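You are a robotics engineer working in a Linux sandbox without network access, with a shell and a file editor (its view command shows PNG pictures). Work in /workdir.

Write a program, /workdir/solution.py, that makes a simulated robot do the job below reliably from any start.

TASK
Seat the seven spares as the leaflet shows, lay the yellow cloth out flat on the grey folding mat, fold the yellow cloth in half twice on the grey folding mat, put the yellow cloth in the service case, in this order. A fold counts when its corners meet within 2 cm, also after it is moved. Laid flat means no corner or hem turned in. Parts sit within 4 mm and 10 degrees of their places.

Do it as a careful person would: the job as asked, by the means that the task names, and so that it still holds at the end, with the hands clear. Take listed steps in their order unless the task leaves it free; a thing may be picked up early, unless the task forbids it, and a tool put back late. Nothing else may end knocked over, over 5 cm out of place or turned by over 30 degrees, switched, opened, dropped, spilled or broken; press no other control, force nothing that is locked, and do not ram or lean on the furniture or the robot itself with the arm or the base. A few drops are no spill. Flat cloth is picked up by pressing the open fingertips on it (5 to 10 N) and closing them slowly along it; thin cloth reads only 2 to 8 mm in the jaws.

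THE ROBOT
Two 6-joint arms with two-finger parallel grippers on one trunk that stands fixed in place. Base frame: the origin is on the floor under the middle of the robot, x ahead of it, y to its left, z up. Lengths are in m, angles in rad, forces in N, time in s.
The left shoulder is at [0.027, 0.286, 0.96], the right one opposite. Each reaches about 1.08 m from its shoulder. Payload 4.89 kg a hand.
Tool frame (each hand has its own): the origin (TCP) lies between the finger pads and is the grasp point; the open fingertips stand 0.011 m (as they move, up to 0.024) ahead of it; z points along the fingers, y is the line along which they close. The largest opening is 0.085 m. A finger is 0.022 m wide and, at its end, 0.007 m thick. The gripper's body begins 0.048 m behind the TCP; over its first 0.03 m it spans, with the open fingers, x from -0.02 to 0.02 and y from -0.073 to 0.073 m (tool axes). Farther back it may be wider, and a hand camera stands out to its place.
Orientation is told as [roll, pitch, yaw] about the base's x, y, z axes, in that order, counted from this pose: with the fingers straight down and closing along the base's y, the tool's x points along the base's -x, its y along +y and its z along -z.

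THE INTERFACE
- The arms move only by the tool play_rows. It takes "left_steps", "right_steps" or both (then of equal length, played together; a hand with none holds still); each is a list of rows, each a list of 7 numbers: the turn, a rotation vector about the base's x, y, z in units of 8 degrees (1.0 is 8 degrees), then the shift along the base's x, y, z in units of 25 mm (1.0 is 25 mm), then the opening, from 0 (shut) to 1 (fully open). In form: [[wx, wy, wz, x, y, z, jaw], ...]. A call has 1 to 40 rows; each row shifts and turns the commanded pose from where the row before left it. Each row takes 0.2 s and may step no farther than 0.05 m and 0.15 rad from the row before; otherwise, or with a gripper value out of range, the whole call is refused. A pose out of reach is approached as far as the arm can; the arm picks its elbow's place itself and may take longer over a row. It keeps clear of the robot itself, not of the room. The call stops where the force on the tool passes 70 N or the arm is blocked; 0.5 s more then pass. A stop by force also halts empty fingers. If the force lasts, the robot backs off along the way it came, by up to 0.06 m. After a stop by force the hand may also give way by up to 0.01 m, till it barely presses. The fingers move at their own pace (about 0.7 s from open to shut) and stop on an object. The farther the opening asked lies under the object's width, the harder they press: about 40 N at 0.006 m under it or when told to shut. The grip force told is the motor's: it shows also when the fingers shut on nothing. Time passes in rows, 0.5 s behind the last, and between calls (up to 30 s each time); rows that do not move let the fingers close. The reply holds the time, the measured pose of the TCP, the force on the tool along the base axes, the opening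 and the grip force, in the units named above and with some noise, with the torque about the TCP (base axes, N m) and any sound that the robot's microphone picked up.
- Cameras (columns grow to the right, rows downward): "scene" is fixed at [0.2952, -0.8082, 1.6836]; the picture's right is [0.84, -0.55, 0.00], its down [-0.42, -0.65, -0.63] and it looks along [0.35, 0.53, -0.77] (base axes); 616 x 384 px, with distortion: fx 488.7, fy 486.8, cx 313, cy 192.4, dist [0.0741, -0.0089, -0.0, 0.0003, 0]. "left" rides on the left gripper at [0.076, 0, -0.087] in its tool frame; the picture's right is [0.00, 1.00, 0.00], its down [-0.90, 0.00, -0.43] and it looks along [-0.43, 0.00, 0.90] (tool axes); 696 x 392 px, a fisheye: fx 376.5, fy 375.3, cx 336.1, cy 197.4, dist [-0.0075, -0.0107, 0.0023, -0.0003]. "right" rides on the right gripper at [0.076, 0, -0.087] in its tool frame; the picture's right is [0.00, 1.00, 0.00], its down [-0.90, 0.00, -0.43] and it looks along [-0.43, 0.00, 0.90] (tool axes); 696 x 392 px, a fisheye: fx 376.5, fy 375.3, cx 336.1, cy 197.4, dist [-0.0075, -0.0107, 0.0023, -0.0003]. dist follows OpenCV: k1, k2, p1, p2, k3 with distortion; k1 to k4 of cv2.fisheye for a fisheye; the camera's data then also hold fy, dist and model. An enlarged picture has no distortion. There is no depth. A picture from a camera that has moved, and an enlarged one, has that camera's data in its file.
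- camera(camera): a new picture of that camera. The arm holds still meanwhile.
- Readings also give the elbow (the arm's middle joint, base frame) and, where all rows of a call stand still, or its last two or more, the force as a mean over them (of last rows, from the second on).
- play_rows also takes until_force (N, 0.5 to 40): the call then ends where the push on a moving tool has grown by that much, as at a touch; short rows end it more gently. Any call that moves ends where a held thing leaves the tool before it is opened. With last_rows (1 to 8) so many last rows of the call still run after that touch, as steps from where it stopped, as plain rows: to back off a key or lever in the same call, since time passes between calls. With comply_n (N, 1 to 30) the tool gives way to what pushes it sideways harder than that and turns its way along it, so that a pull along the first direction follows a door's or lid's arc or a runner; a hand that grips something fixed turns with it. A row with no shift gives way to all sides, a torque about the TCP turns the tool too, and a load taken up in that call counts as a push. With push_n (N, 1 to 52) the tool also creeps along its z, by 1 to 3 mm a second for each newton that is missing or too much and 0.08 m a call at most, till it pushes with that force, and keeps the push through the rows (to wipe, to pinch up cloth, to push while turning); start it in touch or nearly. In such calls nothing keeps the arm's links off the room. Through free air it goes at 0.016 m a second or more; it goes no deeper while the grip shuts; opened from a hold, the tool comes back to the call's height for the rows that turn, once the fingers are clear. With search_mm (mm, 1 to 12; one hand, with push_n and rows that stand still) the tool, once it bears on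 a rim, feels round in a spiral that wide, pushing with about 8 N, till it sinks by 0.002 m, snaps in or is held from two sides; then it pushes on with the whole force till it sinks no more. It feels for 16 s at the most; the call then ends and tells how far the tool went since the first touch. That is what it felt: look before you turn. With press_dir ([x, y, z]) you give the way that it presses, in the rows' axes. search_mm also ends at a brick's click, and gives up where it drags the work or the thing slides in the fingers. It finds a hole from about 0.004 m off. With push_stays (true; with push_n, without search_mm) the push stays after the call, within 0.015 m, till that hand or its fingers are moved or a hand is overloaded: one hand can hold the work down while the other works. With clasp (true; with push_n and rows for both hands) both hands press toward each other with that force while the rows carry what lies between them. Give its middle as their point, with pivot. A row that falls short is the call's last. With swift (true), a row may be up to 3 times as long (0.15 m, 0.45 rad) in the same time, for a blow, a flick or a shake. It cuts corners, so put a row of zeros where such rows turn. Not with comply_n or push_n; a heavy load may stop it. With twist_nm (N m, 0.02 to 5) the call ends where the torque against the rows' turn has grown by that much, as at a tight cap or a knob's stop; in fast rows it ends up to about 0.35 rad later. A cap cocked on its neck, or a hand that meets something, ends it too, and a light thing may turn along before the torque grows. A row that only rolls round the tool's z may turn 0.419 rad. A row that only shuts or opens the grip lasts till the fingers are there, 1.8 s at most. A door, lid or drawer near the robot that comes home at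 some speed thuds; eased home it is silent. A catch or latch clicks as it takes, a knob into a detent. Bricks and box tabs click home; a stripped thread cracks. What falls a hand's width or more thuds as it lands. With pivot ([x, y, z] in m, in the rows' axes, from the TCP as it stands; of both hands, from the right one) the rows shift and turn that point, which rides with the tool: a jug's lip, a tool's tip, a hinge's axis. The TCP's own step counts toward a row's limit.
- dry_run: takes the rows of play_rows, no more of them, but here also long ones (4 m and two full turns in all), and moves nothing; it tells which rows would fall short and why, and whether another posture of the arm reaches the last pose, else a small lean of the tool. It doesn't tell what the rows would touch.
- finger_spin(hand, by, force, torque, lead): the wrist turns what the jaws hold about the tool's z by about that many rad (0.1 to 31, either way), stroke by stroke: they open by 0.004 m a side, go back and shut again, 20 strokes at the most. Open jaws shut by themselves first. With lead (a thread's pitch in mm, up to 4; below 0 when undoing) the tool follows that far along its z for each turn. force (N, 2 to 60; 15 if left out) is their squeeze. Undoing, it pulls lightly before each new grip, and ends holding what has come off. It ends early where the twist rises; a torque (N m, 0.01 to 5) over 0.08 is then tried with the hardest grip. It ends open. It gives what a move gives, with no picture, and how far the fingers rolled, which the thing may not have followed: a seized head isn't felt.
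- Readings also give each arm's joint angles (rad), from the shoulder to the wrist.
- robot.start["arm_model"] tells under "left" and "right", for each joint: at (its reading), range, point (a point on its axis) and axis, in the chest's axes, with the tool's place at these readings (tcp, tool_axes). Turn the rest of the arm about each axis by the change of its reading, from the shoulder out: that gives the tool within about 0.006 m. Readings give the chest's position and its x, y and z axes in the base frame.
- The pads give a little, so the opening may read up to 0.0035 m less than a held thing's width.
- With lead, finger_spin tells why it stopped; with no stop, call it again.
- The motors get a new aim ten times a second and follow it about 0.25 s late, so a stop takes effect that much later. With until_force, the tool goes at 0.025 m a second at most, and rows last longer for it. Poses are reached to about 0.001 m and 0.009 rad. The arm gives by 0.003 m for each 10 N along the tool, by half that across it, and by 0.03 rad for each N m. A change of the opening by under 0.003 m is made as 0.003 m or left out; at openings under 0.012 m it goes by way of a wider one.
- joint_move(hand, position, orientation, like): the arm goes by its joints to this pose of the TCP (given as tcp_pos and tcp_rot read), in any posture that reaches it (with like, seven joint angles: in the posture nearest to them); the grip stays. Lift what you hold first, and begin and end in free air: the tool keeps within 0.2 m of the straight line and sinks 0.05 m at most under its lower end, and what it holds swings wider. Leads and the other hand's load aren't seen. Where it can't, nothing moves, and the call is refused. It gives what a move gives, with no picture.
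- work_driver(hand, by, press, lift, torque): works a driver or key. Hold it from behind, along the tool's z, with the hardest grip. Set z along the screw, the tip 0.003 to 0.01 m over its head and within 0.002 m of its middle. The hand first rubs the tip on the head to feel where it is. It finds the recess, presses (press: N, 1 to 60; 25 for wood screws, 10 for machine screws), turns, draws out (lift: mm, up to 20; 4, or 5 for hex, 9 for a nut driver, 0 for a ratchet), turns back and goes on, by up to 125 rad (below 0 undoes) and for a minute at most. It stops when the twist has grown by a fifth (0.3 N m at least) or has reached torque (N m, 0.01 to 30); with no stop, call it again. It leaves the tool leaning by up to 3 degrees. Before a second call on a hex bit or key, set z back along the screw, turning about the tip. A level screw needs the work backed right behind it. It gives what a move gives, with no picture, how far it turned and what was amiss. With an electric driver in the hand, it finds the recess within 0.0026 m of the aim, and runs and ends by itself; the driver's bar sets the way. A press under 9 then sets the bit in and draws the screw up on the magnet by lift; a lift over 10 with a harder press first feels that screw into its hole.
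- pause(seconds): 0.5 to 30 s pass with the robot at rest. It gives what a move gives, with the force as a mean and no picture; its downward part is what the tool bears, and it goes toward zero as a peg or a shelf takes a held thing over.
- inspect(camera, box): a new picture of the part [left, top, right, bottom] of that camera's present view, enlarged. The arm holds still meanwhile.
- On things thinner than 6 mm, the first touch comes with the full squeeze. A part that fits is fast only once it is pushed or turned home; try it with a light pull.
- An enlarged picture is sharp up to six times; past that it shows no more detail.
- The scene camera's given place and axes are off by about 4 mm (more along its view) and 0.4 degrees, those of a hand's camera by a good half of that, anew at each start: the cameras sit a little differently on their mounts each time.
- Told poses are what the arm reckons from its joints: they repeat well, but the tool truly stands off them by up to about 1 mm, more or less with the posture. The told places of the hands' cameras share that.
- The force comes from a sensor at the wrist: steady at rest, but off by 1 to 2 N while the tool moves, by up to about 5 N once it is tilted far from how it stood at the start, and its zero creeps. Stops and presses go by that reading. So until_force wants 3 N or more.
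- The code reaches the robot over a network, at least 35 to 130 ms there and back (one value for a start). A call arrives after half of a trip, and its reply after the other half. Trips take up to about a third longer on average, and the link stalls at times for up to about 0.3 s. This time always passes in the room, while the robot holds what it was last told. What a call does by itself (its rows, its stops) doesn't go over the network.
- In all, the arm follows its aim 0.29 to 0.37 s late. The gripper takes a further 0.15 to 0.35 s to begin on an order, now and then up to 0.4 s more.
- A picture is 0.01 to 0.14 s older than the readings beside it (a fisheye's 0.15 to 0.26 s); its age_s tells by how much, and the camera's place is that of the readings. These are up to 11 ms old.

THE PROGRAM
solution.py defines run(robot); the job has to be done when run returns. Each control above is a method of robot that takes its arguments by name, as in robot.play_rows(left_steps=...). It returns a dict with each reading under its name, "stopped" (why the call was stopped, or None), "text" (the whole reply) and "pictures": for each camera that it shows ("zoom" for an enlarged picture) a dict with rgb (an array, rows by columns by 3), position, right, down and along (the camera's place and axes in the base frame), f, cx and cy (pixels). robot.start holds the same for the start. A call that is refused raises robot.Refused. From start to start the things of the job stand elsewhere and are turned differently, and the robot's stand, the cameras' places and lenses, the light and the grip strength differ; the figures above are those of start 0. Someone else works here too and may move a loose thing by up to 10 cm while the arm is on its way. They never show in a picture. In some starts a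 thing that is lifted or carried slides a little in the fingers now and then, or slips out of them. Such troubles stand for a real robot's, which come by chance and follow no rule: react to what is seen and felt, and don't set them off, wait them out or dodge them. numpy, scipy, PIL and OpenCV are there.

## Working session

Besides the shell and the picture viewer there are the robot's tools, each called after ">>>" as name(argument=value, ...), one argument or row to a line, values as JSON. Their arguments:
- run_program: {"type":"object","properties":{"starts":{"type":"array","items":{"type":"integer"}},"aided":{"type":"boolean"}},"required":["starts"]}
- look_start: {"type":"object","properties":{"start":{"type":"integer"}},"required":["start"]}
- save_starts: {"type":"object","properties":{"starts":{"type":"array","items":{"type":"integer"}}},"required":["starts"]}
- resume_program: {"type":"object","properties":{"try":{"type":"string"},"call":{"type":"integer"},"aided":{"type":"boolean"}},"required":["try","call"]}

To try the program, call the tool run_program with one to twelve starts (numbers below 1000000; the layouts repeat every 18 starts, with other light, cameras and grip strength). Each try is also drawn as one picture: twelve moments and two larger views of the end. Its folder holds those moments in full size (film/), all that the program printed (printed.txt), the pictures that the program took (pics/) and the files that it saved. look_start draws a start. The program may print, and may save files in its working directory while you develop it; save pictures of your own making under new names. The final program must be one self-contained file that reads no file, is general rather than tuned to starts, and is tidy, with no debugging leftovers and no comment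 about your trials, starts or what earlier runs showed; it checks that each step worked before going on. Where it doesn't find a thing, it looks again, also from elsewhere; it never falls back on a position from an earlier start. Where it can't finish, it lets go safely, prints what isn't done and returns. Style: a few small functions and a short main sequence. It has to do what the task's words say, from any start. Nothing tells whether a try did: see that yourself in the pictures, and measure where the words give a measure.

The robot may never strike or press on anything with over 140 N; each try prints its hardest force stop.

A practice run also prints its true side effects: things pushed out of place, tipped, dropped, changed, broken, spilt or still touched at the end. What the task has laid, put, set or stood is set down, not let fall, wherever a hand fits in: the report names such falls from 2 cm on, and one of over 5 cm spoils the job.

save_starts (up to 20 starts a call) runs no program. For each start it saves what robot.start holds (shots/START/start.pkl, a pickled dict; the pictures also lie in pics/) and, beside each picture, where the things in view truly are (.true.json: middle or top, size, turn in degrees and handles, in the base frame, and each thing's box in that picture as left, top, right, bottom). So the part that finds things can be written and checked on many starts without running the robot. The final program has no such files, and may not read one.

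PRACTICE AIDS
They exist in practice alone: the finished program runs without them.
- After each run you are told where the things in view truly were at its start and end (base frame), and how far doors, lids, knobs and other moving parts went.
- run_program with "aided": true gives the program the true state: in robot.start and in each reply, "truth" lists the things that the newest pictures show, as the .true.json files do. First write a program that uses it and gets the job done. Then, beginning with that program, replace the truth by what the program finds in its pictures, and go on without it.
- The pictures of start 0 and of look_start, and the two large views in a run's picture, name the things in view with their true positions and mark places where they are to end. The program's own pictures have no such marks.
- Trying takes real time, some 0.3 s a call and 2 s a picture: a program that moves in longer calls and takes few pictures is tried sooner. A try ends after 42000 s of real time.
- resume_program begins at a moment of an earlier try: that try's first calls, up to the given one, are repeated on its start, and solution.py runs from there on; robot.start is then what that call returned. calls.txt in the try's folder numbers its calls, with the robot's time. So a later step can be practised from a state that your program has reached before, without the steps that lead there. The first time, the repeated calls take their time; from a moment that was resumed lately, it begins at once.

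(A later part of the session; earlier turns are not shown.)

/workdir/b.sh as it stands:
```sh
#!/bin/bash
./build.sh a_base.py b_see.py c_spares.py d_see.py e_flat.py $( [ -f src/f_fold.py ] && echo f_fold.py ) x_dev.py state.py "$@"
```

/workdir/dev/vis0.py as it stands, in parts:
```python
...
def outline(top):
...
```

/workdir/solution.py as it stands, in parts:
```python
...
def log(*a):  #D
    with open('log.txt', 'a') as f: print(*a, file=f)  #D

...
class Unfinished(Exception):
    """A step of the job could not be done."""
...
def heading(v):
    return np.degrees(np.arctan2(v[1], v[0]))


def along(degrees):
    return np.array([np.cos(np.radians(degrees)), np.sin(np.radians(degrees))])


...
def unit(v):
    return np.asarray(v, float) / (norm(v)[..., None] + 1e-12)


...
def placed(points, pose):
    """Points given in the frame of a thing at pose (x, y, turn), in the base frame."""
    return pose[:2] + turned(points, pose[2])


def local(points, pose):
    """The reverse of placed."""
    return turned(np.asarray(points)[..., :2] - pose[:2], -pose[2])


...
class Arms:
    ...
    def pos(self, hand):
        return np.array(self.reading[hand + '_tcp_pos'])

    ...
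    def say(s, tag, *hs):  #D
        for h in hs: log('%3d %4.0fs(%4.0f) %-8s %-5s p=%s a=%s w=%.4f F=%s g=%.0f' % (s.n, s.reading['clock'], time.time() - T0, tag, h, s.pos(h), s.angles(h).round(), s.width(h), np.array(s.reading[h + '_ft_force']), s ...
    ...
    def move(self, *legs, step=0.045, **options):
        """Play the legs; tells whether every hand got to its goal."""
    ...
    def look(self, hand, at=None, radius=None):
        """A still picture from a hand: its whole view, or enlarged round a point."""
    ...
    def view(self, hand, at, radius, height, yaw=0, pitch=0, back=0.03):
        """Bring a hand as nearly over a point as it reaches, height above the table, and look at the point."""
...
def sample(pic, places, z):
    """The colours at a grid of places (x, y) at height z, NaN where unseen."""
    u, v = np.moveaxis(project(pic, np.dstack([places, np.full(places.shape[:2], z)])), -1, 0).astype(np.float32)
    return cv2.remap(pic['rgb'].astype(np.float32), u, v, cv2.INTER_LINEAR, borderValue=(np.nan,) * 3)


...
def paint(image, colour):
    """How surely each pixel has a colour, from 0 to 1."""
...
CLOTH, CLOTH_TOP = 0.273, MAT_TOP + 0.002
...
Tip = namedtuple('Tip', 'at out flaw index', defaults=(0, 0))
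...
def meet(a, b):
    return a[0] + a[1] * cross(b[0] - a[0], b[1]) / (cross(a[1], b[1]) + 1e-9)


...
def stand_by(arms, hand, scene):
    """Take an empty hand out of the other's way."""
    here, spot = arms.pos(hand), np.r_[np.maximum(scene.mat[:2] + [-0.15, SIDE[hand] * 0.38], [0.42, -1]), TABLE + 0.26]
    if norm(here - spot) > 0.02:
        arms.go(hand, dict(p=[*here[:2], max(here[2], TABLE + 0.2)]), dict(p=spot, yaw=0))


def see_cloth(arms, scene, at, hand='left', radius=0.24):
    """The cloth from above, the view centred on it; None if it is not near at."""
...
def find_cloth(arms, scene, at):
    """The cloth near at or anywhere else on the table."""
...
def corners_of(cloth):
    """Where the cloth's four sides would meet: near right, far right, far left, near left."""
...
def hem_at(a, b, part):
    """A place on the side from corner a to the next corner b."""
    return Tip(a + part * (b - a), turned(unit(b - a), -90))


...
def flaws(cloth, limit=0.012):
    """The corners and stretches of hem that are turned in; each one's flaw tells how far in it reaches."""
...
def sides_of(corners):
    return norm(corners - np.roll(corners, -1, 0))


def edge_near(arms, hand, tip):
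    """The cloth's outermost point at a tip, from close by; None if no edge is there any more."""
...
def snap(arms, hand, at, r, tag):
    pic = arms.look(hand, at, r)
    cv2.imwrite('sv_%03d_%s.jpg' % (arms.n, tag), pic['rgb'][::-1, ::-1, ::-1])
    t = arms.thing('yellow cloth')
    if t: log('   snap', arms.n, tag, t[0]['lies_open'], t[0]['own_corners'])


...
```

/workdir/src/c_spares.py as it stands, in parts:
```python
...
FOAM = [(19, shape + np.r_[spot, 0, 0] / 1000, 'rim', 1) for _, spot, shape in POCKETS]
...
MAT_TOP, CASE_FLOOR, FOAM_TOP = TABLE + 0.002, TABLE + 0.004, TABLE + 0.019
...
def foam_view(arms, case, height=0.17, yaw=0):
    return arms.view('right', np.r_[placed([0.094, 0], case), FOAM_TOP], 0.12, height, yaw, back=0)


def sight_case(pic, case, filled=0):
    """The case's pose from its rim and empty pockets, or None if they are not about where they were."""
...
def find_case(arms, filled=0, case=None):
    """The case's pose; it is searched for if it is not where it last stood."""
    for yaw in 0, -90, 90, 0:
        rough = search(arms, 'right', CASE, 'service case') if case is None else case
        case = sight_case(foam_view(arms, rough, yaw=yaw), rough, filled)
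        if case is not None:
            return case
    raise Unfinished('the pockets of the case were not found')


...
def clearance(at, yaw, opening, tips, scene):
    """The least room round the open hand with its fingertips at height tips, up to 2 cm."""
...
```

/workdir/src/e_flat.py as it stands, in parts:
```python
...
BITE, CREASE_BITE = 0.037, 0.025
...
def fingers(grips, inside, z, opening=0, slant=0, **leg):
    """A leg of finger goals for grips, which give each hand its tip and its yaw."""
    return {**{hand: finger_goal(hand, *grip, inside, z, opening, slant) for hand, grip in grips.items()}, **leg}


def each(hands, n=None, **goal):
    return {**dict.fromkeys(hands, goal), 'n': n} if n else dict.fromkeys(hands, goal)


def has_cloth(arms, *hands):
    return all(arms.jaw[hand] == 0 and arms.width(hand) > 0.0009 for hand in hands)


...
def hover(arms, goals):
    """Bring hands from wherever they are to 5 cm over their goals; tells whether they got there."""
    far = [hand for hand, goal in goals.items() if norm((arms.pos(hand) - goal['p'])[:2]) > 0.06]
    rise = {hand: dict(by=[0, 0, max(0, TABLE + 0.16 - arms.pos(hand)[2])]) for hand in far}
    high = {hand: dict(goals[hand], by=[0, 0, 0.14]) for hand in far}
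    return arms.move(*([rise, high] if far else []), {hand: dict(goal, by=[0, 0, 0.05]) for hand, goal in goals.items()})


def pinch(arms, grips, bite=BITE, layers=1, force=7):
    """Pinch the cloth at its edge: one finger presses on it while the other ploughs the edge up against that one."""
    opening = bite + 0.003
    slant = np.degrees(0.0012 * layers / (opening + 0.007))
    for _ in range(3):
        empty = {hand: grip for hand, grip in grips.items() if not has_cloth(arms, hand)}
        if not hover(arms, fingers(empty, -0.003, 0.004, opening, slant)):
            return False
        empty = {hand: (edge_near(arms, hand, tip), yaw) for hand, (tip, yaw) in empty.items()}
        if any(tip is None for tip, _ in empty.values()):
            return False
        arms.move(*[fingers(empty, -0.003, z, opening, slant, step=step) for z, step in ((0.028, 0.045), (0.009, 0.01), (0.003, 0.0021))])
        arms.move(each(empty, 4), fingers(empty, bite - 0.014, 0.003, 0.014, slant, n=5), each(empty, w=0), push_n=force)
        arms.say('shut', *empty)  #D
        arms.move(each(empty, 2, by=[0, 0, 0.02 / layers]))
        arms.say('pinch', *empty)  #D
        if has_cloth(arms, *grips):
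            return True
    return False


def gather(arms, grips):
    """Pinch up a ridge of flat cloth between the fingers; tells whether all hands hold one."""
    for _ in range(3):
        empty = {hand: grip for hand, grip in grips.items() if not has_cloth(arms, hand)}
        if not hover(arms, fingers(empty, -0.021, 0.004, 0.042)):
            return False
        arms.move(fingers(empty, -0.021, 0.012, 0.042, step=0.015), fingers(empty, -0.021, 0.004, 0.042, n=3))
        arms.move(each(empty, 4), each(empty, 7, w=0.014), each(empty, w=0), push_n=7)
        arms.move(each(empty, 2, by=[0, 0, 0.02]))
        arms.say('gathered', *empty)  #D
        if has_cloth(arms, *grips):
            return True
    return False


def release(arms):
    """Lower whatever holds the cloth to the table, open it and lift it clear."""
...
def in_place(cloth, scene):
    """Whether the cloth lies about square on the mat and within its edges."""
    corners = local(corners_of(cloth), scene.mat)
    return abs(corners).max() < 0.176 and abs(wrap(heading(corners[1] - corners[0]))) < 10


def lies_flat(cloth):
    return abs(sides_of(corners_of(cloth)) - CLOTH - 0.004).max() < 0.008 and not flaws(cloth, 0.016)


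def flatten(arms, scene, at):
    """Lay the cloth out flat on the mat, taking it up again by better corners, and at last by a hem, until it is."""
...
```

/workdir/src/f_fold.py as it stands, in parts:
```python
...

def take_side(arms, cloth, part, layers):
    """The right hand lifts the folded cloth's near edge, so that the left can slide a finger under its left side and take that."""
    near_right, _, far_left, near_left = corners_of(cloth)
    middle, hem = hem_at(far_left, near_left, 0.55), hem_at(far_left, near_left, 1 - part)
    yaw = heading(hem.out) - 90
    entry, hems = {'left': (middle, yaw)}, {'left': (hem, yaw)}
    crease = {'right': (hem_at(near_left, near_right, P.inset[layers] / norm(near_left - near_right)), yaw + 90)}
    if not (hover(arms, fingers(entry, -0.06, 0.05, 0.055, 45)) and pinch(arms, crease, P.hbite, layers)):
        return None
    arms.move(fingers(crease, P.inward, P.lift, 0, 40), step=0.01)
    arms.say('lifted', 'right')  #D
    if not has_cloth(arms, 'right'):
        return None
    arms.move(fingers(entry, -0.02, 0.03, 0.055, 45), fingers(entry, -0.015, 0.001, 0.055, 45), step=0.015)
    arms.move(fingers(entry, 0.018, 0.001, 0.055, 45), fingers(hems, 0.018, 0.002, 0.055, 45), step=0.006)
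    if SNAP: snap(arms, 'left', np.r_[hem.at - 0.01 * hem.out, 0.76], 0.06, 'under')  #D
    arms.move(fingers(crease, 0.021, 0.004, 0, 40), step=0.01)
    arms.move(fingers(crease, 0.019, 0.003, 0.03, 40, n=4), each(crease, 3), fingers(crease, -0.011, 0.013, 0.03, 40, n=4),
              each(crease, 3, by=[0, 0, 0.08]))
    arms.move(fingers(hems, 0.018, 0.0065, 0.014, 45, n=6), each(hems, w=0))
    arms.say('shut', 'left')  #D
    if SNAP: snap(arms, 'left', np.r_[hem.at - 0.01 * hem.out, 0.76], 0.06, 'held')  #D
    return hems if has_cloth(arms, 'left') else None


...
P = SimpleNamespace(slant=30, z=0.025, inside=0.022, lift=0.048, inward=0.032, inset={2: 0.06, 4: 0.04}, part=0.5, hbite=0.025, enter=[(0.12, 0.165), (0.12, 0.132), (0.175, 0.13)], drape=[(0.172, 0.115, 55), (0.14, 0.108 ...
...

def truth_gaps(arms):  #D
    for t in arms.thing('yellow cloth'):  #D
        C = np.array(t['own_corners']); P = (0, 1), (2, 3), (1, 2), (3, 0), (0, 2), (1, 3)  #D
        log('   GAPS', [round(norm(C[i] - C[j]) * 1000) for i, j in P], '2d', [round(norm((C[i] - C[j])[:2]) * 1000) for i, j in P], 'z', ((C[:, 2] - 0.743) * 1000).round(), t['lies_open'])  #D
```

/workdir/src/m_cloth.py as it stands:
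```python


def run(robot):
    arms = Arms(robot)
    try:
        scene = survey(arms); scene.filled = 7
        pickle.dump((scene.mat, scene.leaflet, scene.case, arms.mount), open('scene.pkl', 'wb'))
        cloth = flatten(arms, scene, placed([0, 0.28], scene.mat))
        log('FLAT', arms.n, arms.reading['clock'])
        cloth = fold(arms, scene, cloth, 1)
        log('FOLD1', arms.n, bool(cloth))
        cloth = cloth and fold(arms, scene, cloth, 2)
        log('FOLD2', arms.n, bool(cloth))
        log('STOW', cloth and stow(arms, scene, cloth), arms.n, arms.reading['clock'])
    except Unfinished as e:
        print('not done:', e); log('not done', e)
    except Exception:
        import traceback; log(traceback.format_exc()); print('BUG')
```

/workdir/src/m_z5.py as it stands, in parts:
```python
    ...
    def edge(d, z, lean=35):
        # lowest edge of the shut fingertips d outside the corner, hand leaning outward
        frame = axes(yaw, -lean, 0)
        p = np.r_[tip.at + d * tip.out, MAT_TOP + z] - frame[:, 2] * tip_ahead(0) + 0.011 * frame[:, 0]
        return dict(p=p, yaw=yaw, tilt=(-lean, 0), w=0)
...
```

View /tmp/a.png

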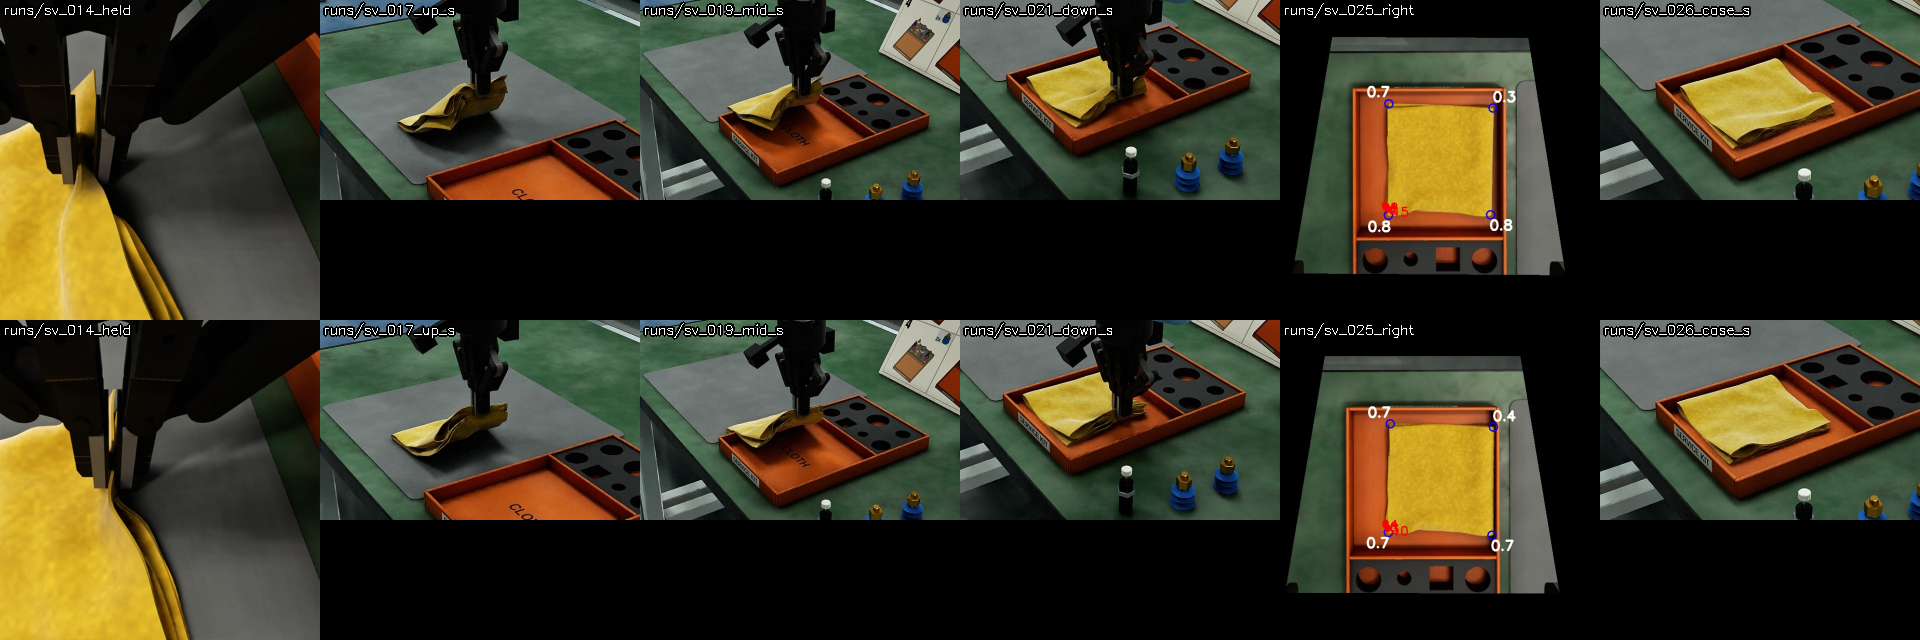

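```bash
cd /workdir; cp -r src /tmp/src_bak_2145; python3 - <<'E'
s=open('src/e_flat.py').read()
old=s[s.index("def pinch("):s.index("def gather(")]
new='''def pinch(arms, grips, bite=BITE, thick=0.0012):
    """Pinch the cloth at its edge: one finger presses on it while the other, down on the mat, ploughs the edge up against that one."""
    def jaws(opening, z=0.003, **leg):
        slant = min(17, np.degrees(thick / (opening + 0.007)))
        return fingers(empty, bite - opening, z, opening, slant, **leg)

    wide = bite + 0.003
    for _ in range(3):
        empty = {hand: grip for hand, grip in grips.items() if not has_cloth(arms, hand)}
        if not hover(arms, jaws(wide)):
            return False
        empty = {hand: (edge_near(arms, hand, tip), yaw) for hand, (tip, yaw) in empty.items()}
        if any(tip is None for tip, _ in empty.values()):
            return False
        arms.move(jaws(wide, 0.028), jaws(wide, 0.009, step=0.01), jaws(wide, step=0.0021))
        arms.move(each(empty, 4), *[jaws(opening, n=2) for opening in np.linspace(wide, 0.015, 4)[1:]], each(empty, w=0), push_n=7)
        arms.say('shut', *empty)  #D
        arms.move(each(empty, 2, by=[0, 0, 0.02 if thick < 0.002 else 0.01]))
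        arms.say('pinch', *empty)  #D
        if has_cloth(arms, *grips):
            return True
    return False


'''
s=s.replace(old,new).replace(" and 1]","]")
open('src/e_flat.py','w').write(s)

s=open('src/c_spares.py').read()
old='''        case = sight_case(foam_view(arms, rough, yaw=yaw), rough, filled)
'''
new='''        pic = foam_view(arms, rough, yaw=yaw) if FOAM[filled:] else arms.view('right', np.r_[rough[:2], FOAM_TOP], 0.2, 0.32, yaw)
        case = sight_case(pic, rough, filled)
'''
assert old in s
open('src/c_spares.py','w').write(s.replace(old,new))

s=open('src/f_fold.py').read()
s=s[:s.index("def take_side(")]+'''def take_left_end(arms, cloth):
    """The right hand lifts the doubled cloth's crease, so that the left can slide a finger under both hems; gives its grip or None."""
    near_right, _, far_left, near_left = corners_of(cloth)
    middle, end = hem_at(far_left, near_left, 0.55), hem_at(far_left, near_left, 0.2)
    yaw = heading(end.out) - 90
    entry, hems = {'left': (middle, yaw)}, {'left': (end, yaw)}
    crease = {'right': (hem_at(near_left, near_right, 0.22), yaw + 90)}
    if not (hover(arms, fingers(entry, -0.06, 0.05, 0.055, 45)) and pinch(arms, crease, 0.025, 0.0024)):
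        return None
    arms.move(fingers(crease, 0.032, 0.048, 0, 40), step=0.01)
    arms.say('lifted', 'right')  #D
    if not has_cloth(arms, 'right'):
        return None
    arms.move(fingers(entry, -0.02, 0.03, 0.055, 45), fingers(entry, -0.015, 0.001, 0.055, 45), step=0.015)
    arms.move(fingers(entry, 0.018, 0.001, 0.055, 45), fingers(hems, 0.018, 0.002, 0.055, 45), step=0.006)
    if SNAP: snap(arms, 'left', np.r_[end.at - 0.01 * end.out, 0.76], 0.06, 'under')  #D
    arms.move(fingers(crease, 0.021, 0.004, 0, 40), step=0.01)
    arms.move(fingers(crease, 0.019, 0.003, 0.03, 40, n=4), each(crease, 3), fingers(crease, -0.011, 0.013, 0.03, 40, n=4),
              each(crease, 3, by=[0, 0, 0.08]))
    arms.move(fingers(hems, 0.018, 0.0065, 0.014, 45, n=6), each(hems, w=0))
    arms.say('shut', 'left')  #D
    return hems if has_cloth(arms, 'left') else None


def fold_again(arms, scene, cloth):
    """Turn the doubled cloth's left half over onto its right half, like a page."""
    hems = take_left_end(arms, cloth)
    cloth = hems and see_cloth(arms, scene, cloth.outline.mean(0) - [0, 0.04], 'right', 0.2)
    if cloth:
        near_right, far_right, far_left, near_left = corners_of(cloth)
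        out = unit(near_right + far_right - near_left - far_left)
        target = meet((hems['left'][0].at, out), (near_right, unit(far_right - near_right)))
        goal = {'left': (Tip(target, out), heading(out) + 90)}
        log('   target', target, heading(out))  #D
        stand_by(arms, 'right', scene)
        arms.move(fingers(hems, 0.044, 0.06, 0, 30), fingers(hems, 0.091, 0.1), fingers(goal, 0.127, 0.11, 0, 20), step=0.015)
        arms.move(fingers(goal, 0.067, 0.08, 0, 30), fingers(goal, 0.022, 0.025, 0, 30), step=0.015)
        arms.say('over', 'left')  #D
        if SNAP: snap(arms, 'left', arms.pos('left') - [0, 0, 0.03], 0.08, 'over')  #D
        arms.move(each(goal, w=0.05), each(goal, 3), fingers(goal, -0.01, 0.035, 0.05, 30, n=3), fingers(goal, -0.01, 0.08, 0.05, n=5))
SNAP = 1; P = SimpleNamespace(bite=0.045, thick=0.0078)  #D


def left_behind(arms, tip):
    """Whether a layer still lies on the mat where the right hand has lifted the cloth's edge."""
    pic, pose = arms.look('right', np.r_[tip.at, CLOTH_TOP], 0.06), np.r_[tip.at, heading(tip.out)]
    places = placed(np.dstack(np.mgrid[-0.022:-0.004:0.001, -0.01:0.03:0.001]), pose)
    share = (paint(sample(pic, places, CLOTH_TOP), 'yellow') > 0.5).mean()
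    cv2.imwrite('sv_%03d_behind.jpg' % arms.n, pic['rgb'][::-1, ::-1, ::-1]); log('   behind %.2f' % share); truth_gaps(arms)  #D
    return share > 0.2


def stow(arms, scene, cloth):
    """Pinch all layers near the free corners, draw the folded cloth over the case's wall and lay it in the large compartment."""
    stand_by(arms, 'left', scene)
    scene.case = find_case(arms, scene.filled, scene.case)
    tip = hem_at(*corners_of(cloth)[:2], 0.7)
    hems = {'right': (tip, heading(tip.out) + 90)}
    goal = {'right': (Tip(placed([-0.034, -0.05], scene.case), along(scene.case[2] - 90)), scene.case[2])}
    if clearance(tip.at - 0.02 * tip.out, hems['right'][1], 0.05, MAT_TOP, scene) < 0.005 or not pinch(arms, hems, P.bite, P.thick):
        return
    arms.move(fingers(hems, 0.06, 0.06), step=0.01)
    if left_behind(arms, tip):
        goal = {'right': (tip._replace(at=tip.at - 0.025 * tip.out), hems['right'][1])}
    else:
        arms.move(fingers(goal, 0.06, 0.06), step=0.015)
    arms.move(fingers(goal, 0.008, 0.035), step=0.01)
    arms.move(fingers(goal, 0, 0.011), step=0.005, until_force=5)
    arms.say('stowed', 'right')  #D
    arms.move(fingers(goal, -0.022, 0.013, 0.026, n=4), each(goal, 4), each(goal, 4, by=[0, 0, 0.07]))


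def has_shape(cloth, across, deep):
    """Whether the cloth covers just the rectangle that it should: layers that are out of line stand out of it."""
    misses = sides_of(corners_of(cloth)) - [across, deep, across, deep]
    log('   SHAPE', (misses * 1000).round(1), 'fill %.3f' % (cloth.area * CLOTH ** 2 / (across * deep)))  #D
    return -0.012 < misses.min() and misses.max() < 0.012 and cloth.area * CLOTH ** 2 > 0.92 * across * deep


def folds_seen(cloth, scene):
    """How often the cloth lies neatly folded: 0, 1 or 2 times on the mat, 3 for twice in the case; None if in no such way."""
    if has_shape(cloth, 0.14, 0.14) if cloth.area < 0.4 else False:
        return 3 if abs(local(cloth.outline, scene.case) + [0.059, 0]).max() < 0.095 else 2
    if in_place(cloth, scene):
        return 1 if has_shape(cloth, 0.277, 0.139) else 0 if lies_flat(cloth) else None
    return None


def pack_cloth(arms, scene):
    """Flatten, fold twice and stow the cloth. A step that changed nothing is repeated; after one that spoilt it, all begins anew."""
    at = placed([0, 0.28], scene.mat)
    for _ in range(4):
        cloth, stage = flatten(arms, scene, at), 0
        log('FLAT', arms.n, round(arms.reading['clock'])); truth_gaps(arms)  #D
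        for _ in range(7):
            (fold_once, fold_again, stow)[stage](arms, scene, cloth)
            release(arms)
            cloth = find_cloth(arms, scene, placed(*[([-0.07, 0], scene.mat), ([-0.07, -0.07], scene.mat), ([-0.059, 0], scene.case)][stage]))
            seen, at = folds_seen(cloth, scene), cloth.outline.mean(0)
            log(('FOLD1', 'FOLD2', 'STOW')[stage], seen, arms.n, round(arms.reading['clock'])); flaws(cloth); truth_gaps(arms)  #D
            if seen not in (stage, stage + 1):
                break
            if seen == 3:
                return
            stage = seen
    raise Unfinished('the cloth could not be folded and stowed')


'''+s[s.index("def truth_gaps"):]
open('src/f_fold.py','w').write(s)
s=open('src/m_cloth.py').read()
s=s[:s.index("        cloth = flatten")]+'''        P.bite, P.thick = [(0.04, 0.0075), (0.045, 0.0078), (0.05, 0.008)][int(scene.mat[0] * 1e6) % 3]; log('VARIANT', P)
        pack_cloth(arms, scene)
'''+s[s.index("    except Unfinished"):]
open('src/m_cloth.py','w').write(s)
E
sed -i 's/for _ in range(4):\n        cloth, stage/XX/' src/f_fold.py; python3 - <<'E'
s=open('/workdir/src/f_fold.py').read()
s=s.replace("    for _ in range(4):\n        cloth, stage","    for _ in range(ROUNDS):\n        cloth, stage").replace("SNAP = 1; P =","ROUNDS = 1; SNAP = 1; P =")
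open('/workdir/src/f_fold.py','w').write(s)
E
./b.sh m_cloth.py; python3 -m pyflakes solution.py 2>/dev/null | head
```

```text
1460 solution.py
```

>>> run_program(
  starts=[0,1,2,3,4,5,8,9,12,13,14,17],
  aided=true,
)

```text
start 0: the program ran to its end; ended at 415 s after 203 calls; force stops 0; side effects: none; picture: runs/070_start0/film.png
truly, at the start (base frame, m): oil bottle middle [0.934, -0.503, 0.782], turned -118.0 degrees; grease pot middle [0.675, -0.454, 0.762], turned -106.0 degrees; filter cartridge middle [0.686, -0.575, 0.764], turned 101.0 degrees; spare relay middle [0.744, -0.593, 0.762], turned -172.0 degrees; shock absorber middle [0.751, -0.52, 0.77], turned -180.0 degrees; suction cup middle [0.637, -0.559, 0.761], turned 163.0 degrees; suction cup middle [0.776, -0.453, 0.761], turned 144.0 degrees; yellow cloth middle [0.683, 0.315, 0.757], its own corners [[0.713, 0.378, 0.741], [0.668, 0.319, 0.741], [0.639, 0.185, 0.741], [0.685, 0.328, 0.776]], 21% lying open; grey folding mat top [0.688, -0.007, 0.742], turned -90.0 degrees; case top [0.611, -0.3, 0.744], turned -90.0 degrees
truly, at the end (base frame, m): oil bottle middle [0.934, -0.503, 0.782], turned -118.0 degrees; grease pot middle [0.675, -0.454, 0.762], turned -106.0 degrees; filter cartridge middle [0.686, -0.575, 0.764], turned 101.0 degrees; spare relay middle [0.744, -0.593, 0.762], turned -172.0 degrees; shock absorber middle [0.751, -0.52, 0.77], turned -180.0 degrees; suction cup middle [0.637, -0.559, 0.761], turned 163.0 degrees; suction cup middle [0.776, -0.453, 0.761], turned 144.0 degrees; yellow cloth middle [0.615, 0.012, 0.749], its own corners [[0.68, -0.127, 0.745], [0.673, -0.074, 0.743], [0.685, 0.136, 0.743], [0.683, 0.139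, 0.755]], 48% lying open; grey folding mat top [0.688, -0.007, 0.742], turned -90.0 degrees; case top [0.681, -0.295, 0.744], turned -98.0 degrees; service case middle [0.74, -0.303, 0.752], turned -98.0 degrees
not done: the cloth could not be folded and stowed

start 1: the program ran to its end; ended at 1167 s after 519 calls; force stops 0; side effects: none; picture: runs/070_start1/film.png
truly, at the start (base frame, m): oil bottle middle [0.94, -0.318, 0.782], turned -106.0 degrees; grease pot middle [0.653, -0.298, 0.762], turned 153.0 degrees; filter cartridge middle [0.619, -0.382, 0.764], turned -80.0 degrees; spare relay middle [0.674, -0.489, 0.762], turned -115.0 degrees; shock absorber middle [0.721, -0.434, 0.77], turned 25.0 degrees; suction cup middle [0.855, -0.425, 0.761], turned -136.0 degrees; suction cup middle [0.769, -0.311, 0.761], turned -42.0 degrees; yellow cloth middle [0.759, 0.424, 0.756], its own corners [[0.757, 0.506, 0.741], [0.727, 0.438, 0.742], [0.779, 0.29, 0.743], [0.815, 0.422, 0.741]], 22% lying open; grey folding mat top [0.788, 0.143, 0.742], turned -90.0 degrees; case top [0.711, -0.15, 0.744], turned -90.0 degrees; service case middle [0.77, -0.15, 0.752], turned -90.0 degrees
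truly, at the end (base frame, m): oil bottle middle [0.94, -0.318, 0.782], turned -106.0 degrees; grease pot middle [0.653, -0.298, 0.762], turned 153.0 degrees; filter cartridge middle [0.619, -0.382, 0.764], turned -80.0 degrees; spare relay middle [0.674, -0.489, 0.762], turned -115.0 degrees; shock absorber middle [0.721, -0.434, 0.77], turned 25.0 degrees; suction cup middle [0.855, -0.425, 0.761], turned -136.0 degrees; suction cup middle [0.769, -0.311, 0.761], turned -42.0 degrees; yellow cloth middle [0.72, 0.132, 0.745], its own corners [[0.774, -0.005, 0.761], [0.775, 0.265, 0.762], [0.786, 0.269, 0.749], [0.783, -0.002, 0.743]], 51% lying open; grey folding mat top [0.788, 0.143, 0.742], turned -90.0 degrees; case top [0.711, -0.15, 0.744], turned -90.0 degrees; service case middle [0.77, -0.15, 0.752], turned -90.0 degrees
not done: the cloth could not be folded and stowed

start 2: the program ran to its end; ended at 368 s after 174 calls; force stops 0; side effects: none; picture: runs/070_start2/film.png
truly, at the start (base frame, m): oil bottle middle [0.721, -0.407, 0.782], turned 119.0 degrees; grease pot middle [0.813, -0.306, 0.762], turned 61.0 degrees; filter cartridge middle [0.666, -0.454, 0.764], turned -89.0 degrees; spare relay middle [0.462, -0.425, 0.762], turned 104.0 degrees; shock absorber middle [0.487, -0.337, 0.77], turned 34.0 degrees; suction cup middle [0.615, -0.368, 0.761], turned 58.0 degrees; suction cup middle [0.552, -0.362, 0.761], turned -19.0 degrees; yellow cloth middle [0.602, 0.429, 0.756], its own corners [[0.614, 0.514, 0.741], [0.58, 0.437, 0.741], [0.576, 0.295, 0.743], [0.517, 0.454, 0.744]], 29% lying open; grey folding mat top [0.638, 0.143, 0.742], turned -90.0 degrees; case top [0.561, -0.15, 0.744], turned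 -90.0 degrees; service case middle [0.62, -0.15, 0.752], turned -90.0 degrees
truly, at the end (base frame, m): oil bottle middle [0.721, -0.407, 0.782], turned 119.0 degrees; grease pot middle [0.813, -0.306, 0.762], turned 61.0 degrees; filter cartridge middle [0.666, -0.454, 0.764], turned -89.0 degrees; spare relay middle [0.462, -0.425, 0.762], turned 104.0 degrees; shock absorber middle [0.487, -0.337, 0.77], turned 34.0 degrees; suction cup middle [0.615, -0.368, 0.761], turned 58.0 degrees; suction cup middle [0.552, -0.362, 0.761], turned -19.0 degrees; yellow cloth middle [0.568, 0.132, 0.745], its own corners [[0.631, -0.006, 0.747], [0.628, -0.005, 0.757], [0.631, 0.267, 0.759], [0.618, 0.262, 0.752]], 51% lying open; grey folding mat top [0.638, 0.143, 0.742], turned -90.0 degrees; case top [0.561, -0.15, 0.744], turned -90.0 degrees; service case middle [0.62, -0.15, 0.752], turned -90.0 degrees
not done: the cloth could not be folded and stowed

start 3: the program ran to its end; ended at 366 s after 173 calls; force stops 0; side effects: none; picture: runs/070_start3/film.png
truly, at the start (base frame, m): oil bottle middle [0.897, -0.367, 0.782], turned -72.0 degrees; grease pot middle [0.801, -0.446, 0.762], turned -34.0 degrees; filter cartridge middle [0.823, -0.366, 0.764], turned 146.0 degrees; spare relay middle [0.675, -0.389, 0.762], turned -39.0 degrees; shock absorber middle [0.879, -0.519, 0.77], turned 53.0 degrees; suction cup middle [0.674, -0.519, 0.761], turned -158.0 degrees; suction cup middle [0.975, -0.364, 0.761], turned 104.0 degrees; yellow cloth middle [0.827, 0.386, 0.758], its own corners [[0.811, 0.461, 0.741], [0.803, 0.382, 0.743], [0.812, 0.254, 0.743], [0.818, 0.41, 0.8]], 20% lying open; grey folding mat top [0.788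, 0.093, 0.742], turned -90.0 degrees; case top [0.711, -0.2, 0.744], turned -90.0 degrees; service case middle [0.77, -0.2, 0.752], turned -90.0 degrees
truly, at the end (base frame, m): oil bottle middle [0.897, -0.367, 0.782], turned -72.0 degrees; grease pot middle [0.801, -0.446, 0.762], turned -34.0 degrees; filter cartridge middle [0.823, -0.366, 0.764], turned 146.0 degrees; spare relay middle [0.675, -0.389, 0.762], turned -39.0 degrees; shock absorber middle [0.879, -0.519, 0.77], turned 53.0 degrees; suction cup middle [0.674, -0.519, 0.761], turned -158.0 degrees; suction cup middle [0.975, -0.364, 0.761], turned 104.0 degrees; yellow cloth middle [0.72, 0.099, 0.744], its own corners [[0.784, 0.237, 0.743], [0.784, -0.034, 0.749], [0.78, -0.039, 0.756], [0.783, 0.233, 0.754]], 52% lying open; grey folding mat top [0.788, 0.093, 0.742], turned -90.0 degrees; case top [0.711, -0.2, 0.744], turned -90.0 degrees; service case middle [0.77, -0.2, 0.752], turned -90.0 degrees
not done: the cloth could not be folded and stowed

start 4: the program ran to its end; ended at 256 s after 126 calls; force stops 0; side effects: none; picture: runs/070_start4/film.png
truly, at the start (base frame, m): oil bottle middle [0.587, -0.482, 0.782], turned -54.0 degrees; grease pot middle [0.892, -0.469, 0.762], turned 78.0 degrees; filter cartridge middle [0.785, -0.481, 0.764], turned -173.0 degrees; spare relay middle [0.793, -0.647, 0.762], turned -53.0 degrees; shock absorber middle [0.735, -0.557, 0.77], turned -1.0 degrees; suction cup middle [0.668, -0.472, 0.761], turned 156.0 degrees; suction cup middle [0.657, -0.666, 0.761], turned 96.0 degrees; yellow cloth middle [0.782, 0.294, 0.756], its own corners [[0.777, 0.376, 0.741], [0.751, 0.291, 0.742], [0.762, 0.162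, 0.743], [0.717, 0.314, 0.746]], 24% lying open; grey folding mat top [0.738, -0.007, 0.742], turned -90.0 degrees; case top [0.661, -0.3, 0.744], turned -90.0 degrees; service case middle [0.72, -0.3, 0.752], turned -90.0 degrees
truly, at the end (base frame, m): oil bottle middle [0.587, -0.482, 0.782], turned -54.0 degrees; grease pot middle [0.892, -0.469, 0.762], turned 78.0 degrees; filter cartridge middle [0.785, -0.481, 0.764], turned -173.0 degrees; spare relay middle [0.793, -0.647, 0.762], turned -53.0 degrees; shock absorber middle [0.735, -0.557, 0.77], turned -1.0 degrees; suction cup middle [0.668, -0.472, 0.761], turned 156.0 degrees; suction cup middle [0.657, -0.666, 0.761], turned 96.0 degrees; yellow cloth middle [0.672, 0.016, 0.746], its own corners [[0.716, -0.119, 0.743], [0.741, -0.118, 0.753], [0.734, 0.155, 0.747], [0.731, 0.152, 0.746]], 50% lying open; grey folding mat top [0.738, -0.007, 0.742], turned -90.0 degrees; case top [0.661, -0.3, 0.744], turned -90.0 degrees; service case middle [0.72, -0.3, 0.752], turned -90.0 degrees
not done: the cloth could not be folded and stowed

start 5: the program ran to its end; ended at 237 s after 124 calls; force stops 0; side effects: none; picture: runs/070_start5/film.png
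truly, at the start (base frame, m): oil bottle middle [0.745, -0.353, 0.782], turned -79.0 degrees; grease pot middle [0.556, -0.467, 0.762], turned -44.0 degrees; filter cartridge middle [0.623, -0.359, 0.764], turned -164.0 degrees; spare relay middle [0.72, -0.419, 0.762], turned -159.0 degrees; shock absorber middle [0.656, -0.448, 0.77], turned -2.0 degrees; suction cup middle [0.812, -0.382, 0.761], turned -62.0 degrees; suction cup middle [0.687, -0.347, 0.761], turned 118.0 degrees; yellow cloth middle [0.692, 0.316, 0.759], its own corners [[0.726, 0.387, 0.741], [0.675, 0.313, 0.742], [0.617, 0.207, 0.743], [0.639, 0.377, 0.745]], 27% lying open; grey folding mat top [0.688, 0.093, 0.742], turned -90.0 degrees; case top [0.611, -0.2, 0.744], turned -90.0 degrees; service case middle [0.67, -0.2, 0.752], turned -90.0 degrees; leaflet middle [0.985, -0.148, 0.873], turned -90.0 degrees
truly, at the end (base frame, m): oil bottle middle [0.745, -0.353, 0.782], turned -79.0 degrees; grease pot middle [0.556, -0.467, 0.762], turned -44.0 degrees; filter cartridge middle [0.623, -0.359, 0.764], turned -164.0 degrees; spare relay middle [0.72, -0.419, 0.762], turned -159.0 degrees; shock absorber middle [0.656, -0.448, 0.77], turned -2.0 degrees; suction cup middle [0.812, -0.382, 0.761], turned -62.0 degrees; suction cup middle [0.687, -0.347, 0.761], turned 118.0 degrees; yellow cloth middle [0.618, 0.098, 0.744], its own corners [[0.684, -0.036, 0.743], [0.682, -0.035, 0.75], [0.682, 0.235, 0.757], [0.674, 0.225, 0.751]], 53% lying open; grey folding mat top [0.688, 0.093, 0.742], turned -90.0 degrees; case top [0.611, -0.2, 0.744], turned -90.0 degrees; service case middle [0.67, -0.2, 0.752], turned -90.0 degrees
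not done: the cloth could not be folded and stowed

start 8: the program ran to its end; ended at 368 s after 169 calls; force stops 0; side effects: none; picture: runs/070_start8/film.png
truly, at the start (base frame, m): oil bottle middle [0.915, -0.437, 0.782], turned -35.0 degrees; grease pot middle [0.866, -0.615, 0.762], turned 156.0 degrees; filter cartridge middle [0.664, -0.47, 0.764], turned -76.0 degrees; spare relay middle [0.787, -0.508, 0.762], turned 1.0 degrees; shock absorber middle [0.716, -0.5, 0.77], turned 161.0 degrees; suction cup middle [0.672, -0.546, 0.761], turned 86.0 degrees; suction cup middle [0.764, -0.58, 0.761], turned 141.0 degrees; yellow cloth middle [0.816, 0.244, 0.756], its own corners [[0.833, 0.31, 0.741], [0.793, 0.242, 0.742], [0.776, 0.12, 0.749], [0.844, 0.247, 0.774]], 20% lying open; grey folding mat top [0.788, -0.007, 0.742], turned -90.0 degrees; case top [0.711, -0.3, 0.744], turned -90.0 degrees
truly, at the end (base frame, m): oil bottle middle [0.915, -0.437, 0.782], turned -35.0 degrees; grease pot middle [0.866, -0.615, 0.762], turned 156.0 degrees; filter cartridge middle [0.664, -0.47, 0.764], turned -76.0 degrees; spare relay middle [0.787, -0.508, 0.762], turned 1.0 degrees; shock absorber middle [0.716, -0.5, 0.77], turned 161.0 degrees; suction cup middle [0.672, -0.546, 0.761], turned 86.0 degrees; suction cup middle [0.764, -0.58, 0.761], turned 141.0 degrees; yellow cloth middle [0.717, 0.009, 0.746], its own corners [[0.773, 0.143, 0.776], [0.782, 0.129, 0.756], [0.764, -0.137, 0.746], [0.78, -0.115, 0.749]], 50% lying open; grey folding mat top [0.788, -0.007, 0.742], turned -90.0 degrees; case top [0.711, -0.3, 0.744], turned -90.0 degrees; service case middle [0.77, -0.3, 0.752], turned -90.0 degrees
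not done: the cloth could not be folded and stowed

start 9: the program ran to its end; ended at 279 s after 132 calls; force stops 0; side effects: none; picture: runs/070_start9/film.png
truly, at the start (base frame, m): oil bottle middle [0.596, -0.418, 0.782], turned -74.0 degrees; grease pot middle [0.727, -0.577, 0.762], turned 83.0 degrees; filter cartridge middle [0.535, -0.46, 0.764], turned -36.0 degrees; spare relay middle [0.771, -0.384, 0.762], turned -3.0 degrees; shock absorber middle [0.689, -0.383, 0.77], turned -36.0 degrees; suction cup middle [0.827, -0.437, 0.761], turned 128.0 degrees; suction cup middle [0.541, -0.405, 0.761], turned -92.0 degrees; yellow cloth middle [0.605, 0.3, 0.759], its own corners [[0.656, 0.361, 0.741], [0.65, 0.301, 0.741], [0.52, 0.244, 0.741], [0.649, 0.259, 0.741]], 24% lying open; grey folding mat top [0.688, 0.043, 0.742], turned -90.0 degrees; case top [0.611, -0.25, 0.744], turned -90.0 degrees; service case middle [0.67, -0.25, 0.752], turned -90.0 degrees; leaflet middle [0.996, -0.174, 0.873], turned -104.0 degrees
truly, at the end (base frame, m): oil bottle middle [0.596, -0.418, 0.782], turned -74.0 degrees; grease pot middle [0.727, -0.577, 0.762], turned 83.0 degrees; filter cartridge middle [0.535, -0.46, 0.764], turned -36.0 degrees; spare relay middle [0.771, -0.384, 0.762], turned -3.0 degrees; shock absorber middle [0.689, -0.383, 0.77], turned -36.0 degrees; suction cup middle [0.827, -0.437, 0.761], turned 128.0 degrees; suction cup middle [0.541, -0.405, 0.761], turned -92.0 degrees; yellow cloth middle [0.618, 0.063, 0.745], its own corners [[0.683, -0.073, 0.751], [0.681, -0.075, 0.743], [0.684, 0.195, 0.743], [0.68, 0.197, 0.754]], 52% lying open; grey folding mat top [0.688, 0.043, 0.742], turned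 -90.0 degrees; case top [0.611, -0.25, 0.744], turned -90.0 degrees; service case middle [0.67, -0.25, 0.752], turned -90.0 degrees
not done: the cloth could not be folded and stowed

start 12: the program ran to its end; ended at 263 s after 136 calls; force stops 0; side effects: none; picture: runs/070_start12/film.png
truly, at the start (base frame, m): oil bottle middle [0.884, -0.511, 0.782], turned -78.0 degrees; grease pot middle [0.577, -0.48, 0.762], turned -122.0 degrees; filter cartridge middle [0.588, -0.416, 0.764], turned -89.0 degrees; spare relay middle [0.734, -0.395, 0.762], turned 105.0 degrees; shock absorber middle [0.796, -0.54, 0.77], turned -61.0 degrees; suction cup middle [0.629, -0.555, 0.761], turned 43.0 degrees; suction cup middle [0.948, -0.373, 0.761], turned 165.0 degrees; yellow cloth middle [0.7, 0.299, 0.758], its own corners [[0.691, 0.383, 0.741], [0.677, 0.3, 0.742], [0.701, 0.168, 0.743], [0.615, 0.303, 0.745]], 29% lying open; grey folding mat top [0.738, 0.043, 0.742], turned -90.0 degrees; case top [0.661, -0.25, 0.744], turned -90.0 degrees; service case middle [0.72, -0.25, 0.752], turned -90.0 degrees
truly, at the end (base frame, m): oil bottle middle [0.884, -0.511, 0.782], turned -78.0 degrees; grease pot middle [0.577, -0.48, 0.762], turned -122.0 degrees; filter cartridge middle [0.588, -0.416, 0.764], turned -89.0 degrees; spare relay middle [0.734, -0.395, 0.762], turned 105.0 degrees; shock absorber middle [0.796, -0.54, 0.77], turned -61.0 degrees; suction cup middle [0.629, -0.555, 0.761], turned 43.0 degrees; suction cup middle [0.948, -0.373, 0.761], turned 165.0 degrees; yellow cloth middle [0.671, 0.063, 0.745], its own corners [[0.735, -0.075, 0.744], [0.728, -0.063, 0.761], [0.733, 0.196, 0.756], [0.735, 0.198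, 0.743]], 50% lying open; grey folding mat top [0.738, 0.043, 0.742], turned -90.0 degrees; case top [0.661, -0.25, 0.744], turned -90.0 degrees; service case middle [0.72, -0.25, 0.752], turned -90.0 degrees
not done: the cloth could not be folded and stowed

start 13: the program ran to its end; ended at 429 s after 199 calls; force stops 0; side effects: none; picture: runs/070_start13/film.png
truly, at the start (base frame, m): oil bottle middle [0.629, -0.302, 0.782], turned 110.0 degrees; grease pot middle [0.757, -0.445, 0.762], turned -88.0 degrees; filter cartridge middle [0.938, -0.156, 0.764], turned -130.0 degrees; spare relay middle [0.847, -0.306, 0.762], turned -53.0 degrees; shock absorber middle [0.693, -0.402, 0.77], turned -120.0 degrees; suction cup middle [0.921, -0.241, 0.761], turned -131.0 degrees; suction cup middle [0.77, -0.298, 0.761], turned 11.0 degrees; yellow cloth middle [0.667, 0.476, 0.757], its own corners [[0.698, 0.539, 0.741], [0.663, 0.471, 0.741], [0.618, 0.352, 0.748], [0.591, 0.523, 0.741]], 27% lying open; grey folding mat top [0.738, 0.193, 0.742], turned -90.0 degrees; case top [0.661, -0.1, 0.744], turned -90.0 degrees; service case middle [0.72, -0.1, 0.752], turned -90.0 degrees
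truly, at the end (base frame, m): oil bottle middle [0.629, -0.302, 0.782], turned 110.0 degrees; grease pot middle [0.757, -0.445, 0.762], turned -88.0 degrees; filter cartridge middle [0.938, -0.156, 0.764], turned -130.0 degrees; spare relay middle [0.847, -0.306, 0.762], turned -53.0 degrees; shock absorber middle [0.693, -0.402, 0.77], turned -120.0 degrees; suction cup middle [0.921, -0.241, 0.761], turned -131.0 degrees; suction cup middle [0.77, -0.298, 0.761], turned 11.0 degrees; yellow cloth middle [0.67, 0.174, 0.746], its own corners [[0.734, 0.309, 0.749], [0.728, 0.304, 0.761], [0.73, 0.036, 0.764], [0.731, 0.053, 0.743]], 50% lying open; grey folding mat top [0.738, 0.193, 0.742], turned -90.0 degrees; case top [0.661, -0.1, 0.744], turned -90.0 degrees; service case middle [0.72, -0.1, 0.752], turned -90.0 degrees
not done: the cloth could not be folded and stowed

start 14: the program ran to its end; ended at 1932 s after 859 calls; force stops 0; side effects: none; picture: runs/070_start14/film.png
truly, at the start (base frame, m): oil bottle middle [0.74, -0.381, 0.782], turned -55.0 degrees; grease pot middle [0.772, -0.297, 0.762], turned 154.0 degrees; filter cartridge middle [0.901, -0.245, 0.764], turned 14.0 degrees; spare relay middle [0.696, -0.284, 0.762], turned 16.0 degrees; shock absorber middle [0.582, -0.279, 0.77], turned -59.0 degrees; suction cup middle [0.528, -0.294, 0.761], turned 20.0 degrees; suction cup middle [0.531, -0.45, 0.761], turned 20.0 degrees; yellow cloth middle [0.675, 0.438, 0.757], its own corners [[0.701, 0.497, 0.741], [0.661, 0.436, 0.742], [0.589, 0.335, 0.743], [0.711, 0.442, 0.769]], 20% lying open; grey folding mat top [0.688, 0.193, 0.742], turned -90.0 degrees; case top [0.611, -0.1, 0.744], turned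 -90.0 degrees; service case middle [0.67, -0.1, 0.752], turned -90.0 degrees
truly, at the end (base frame, m): oil bottle middle [0.74, -0.381, 0.782], turned -55.0 degrees; grease pot middle [0.772, -0.297, 0.762], turned 154.0 degrees; filter cartridge middle [0.901, -0.245, 0.764], turned 14.0 degrees; spare relay middle [0.696, -0.284, 0.762], turned 16.0 degrees; shock absorber middle [0.582, -0.279, 0.77], turned -59.0 degrees; suction cup middle [0.528, -0.294, 0.761], turned 20.0 degrees; suction cup middle [0.531, -0.45, 0.761], turned 20.0 degrees; yellow cloth middle [0.682, 0.182, 0.744], its own corners [[0.536, 0.309, 0.747], [0.562, 0.049, 0.755], [0.824, 0.057, 0.743], [0.805, 0.313, 0.757]], 96% lying open; grey folding mat top [0.688, 0.193, 0.742], turned -90.0 degrees; case top [0.709, -0.093, 0.744], turned -98.0 degrees; service case middle [0.768, -0.101, 0.752], turned -98.0 degrees; leaflet middle [1.043, -0.052, 0.873], turned -88.0 degrees
not done: the cloth could not be laid flat

start 17: the program ran to its end; ended at 362 s after 177 calls; force stops 0; side effects: none; picture: runs/070_start17/film.png
truly, at the start (base frame, m): oil bottle middle [0.477, -0.294, 0.782], turned -4.0 degrees; grease pot middle [0.381, -0.353, 0.762], turned -58.0 degrees; filter cartridge middle [0.485, -0.496, 0.764], turned 82.0 degrees; spare relay middle [0.562, -0.474, 0.762], turned 3.0 degrees; shock absorber middle [0.65, -0.379, 0.77], turned -166.0 degrees; suction cup middle [0.568, -0.39, 0.761], turned 111.0 degrees; suction cup middle [0.623, -0.282, 0.761], turned -71.0 degrees; yellow cloth middle [0.442, 0.478, 0.756], its own corners [[0.406, 0.552, 0.741], [0.406, 0.464, 0.743], [0.455, 0.348, 0.741], [0.505, 0.466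, 0.747]], 23% lying open; grey folding mat top [0.488, 0.143, 0.742], turned -90.0 degrees; case top [0.411, -0.15, 0.744], turned -90.0 degrees; service case middle [0.47, -0.15, 0.752], turned -90.0 degrees; leaflet middle [0.81, -0.159, 0.873], turned -91.0 degrees
truly, at the end (base frame, m): oil bottle middle [0.477, -0.294, 0.782], turned -4.0 degrees; grease pot middle [0.381, -0.353, 0.762], turned -58.0 degrees; filter cartridge middle [0.485, -0.496, 0.764], turned 82.0 degrees; spare relay middle [0.562, -0.474, 0.762], turned 3.0 degrees; shock absorber middle [0.65, -0.379, 0.77], turned -166.0 degrees; suction cup middle [0.568, -0.39, 0.761], turned 111.0 degrees; suction cup middle [0.623, -0.282, 0.761], turned -71.0 degrees; yellow cloth middle [0.528, 0.133, 0.745], its own corners [[0.59, 0.001, 0.769], [0.564, 0.002, 0.751], [0.59, 0.269, 0.743], [0.587, 0.27, 0.754]], 51% lying open; grey folding mat top [0.488, 0.143, 0.742], turned -90.0 degrees; case top [0.411, -0.15, 0.744], turned -90.0 degrees; service case middle [0.47, -0.15, 0.752], turned -90.0 degrees; leaflet middle [0.81, -0.159, 0.873], turned -91.0 degrees
not done: the cloth could not be folded and stowed
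```

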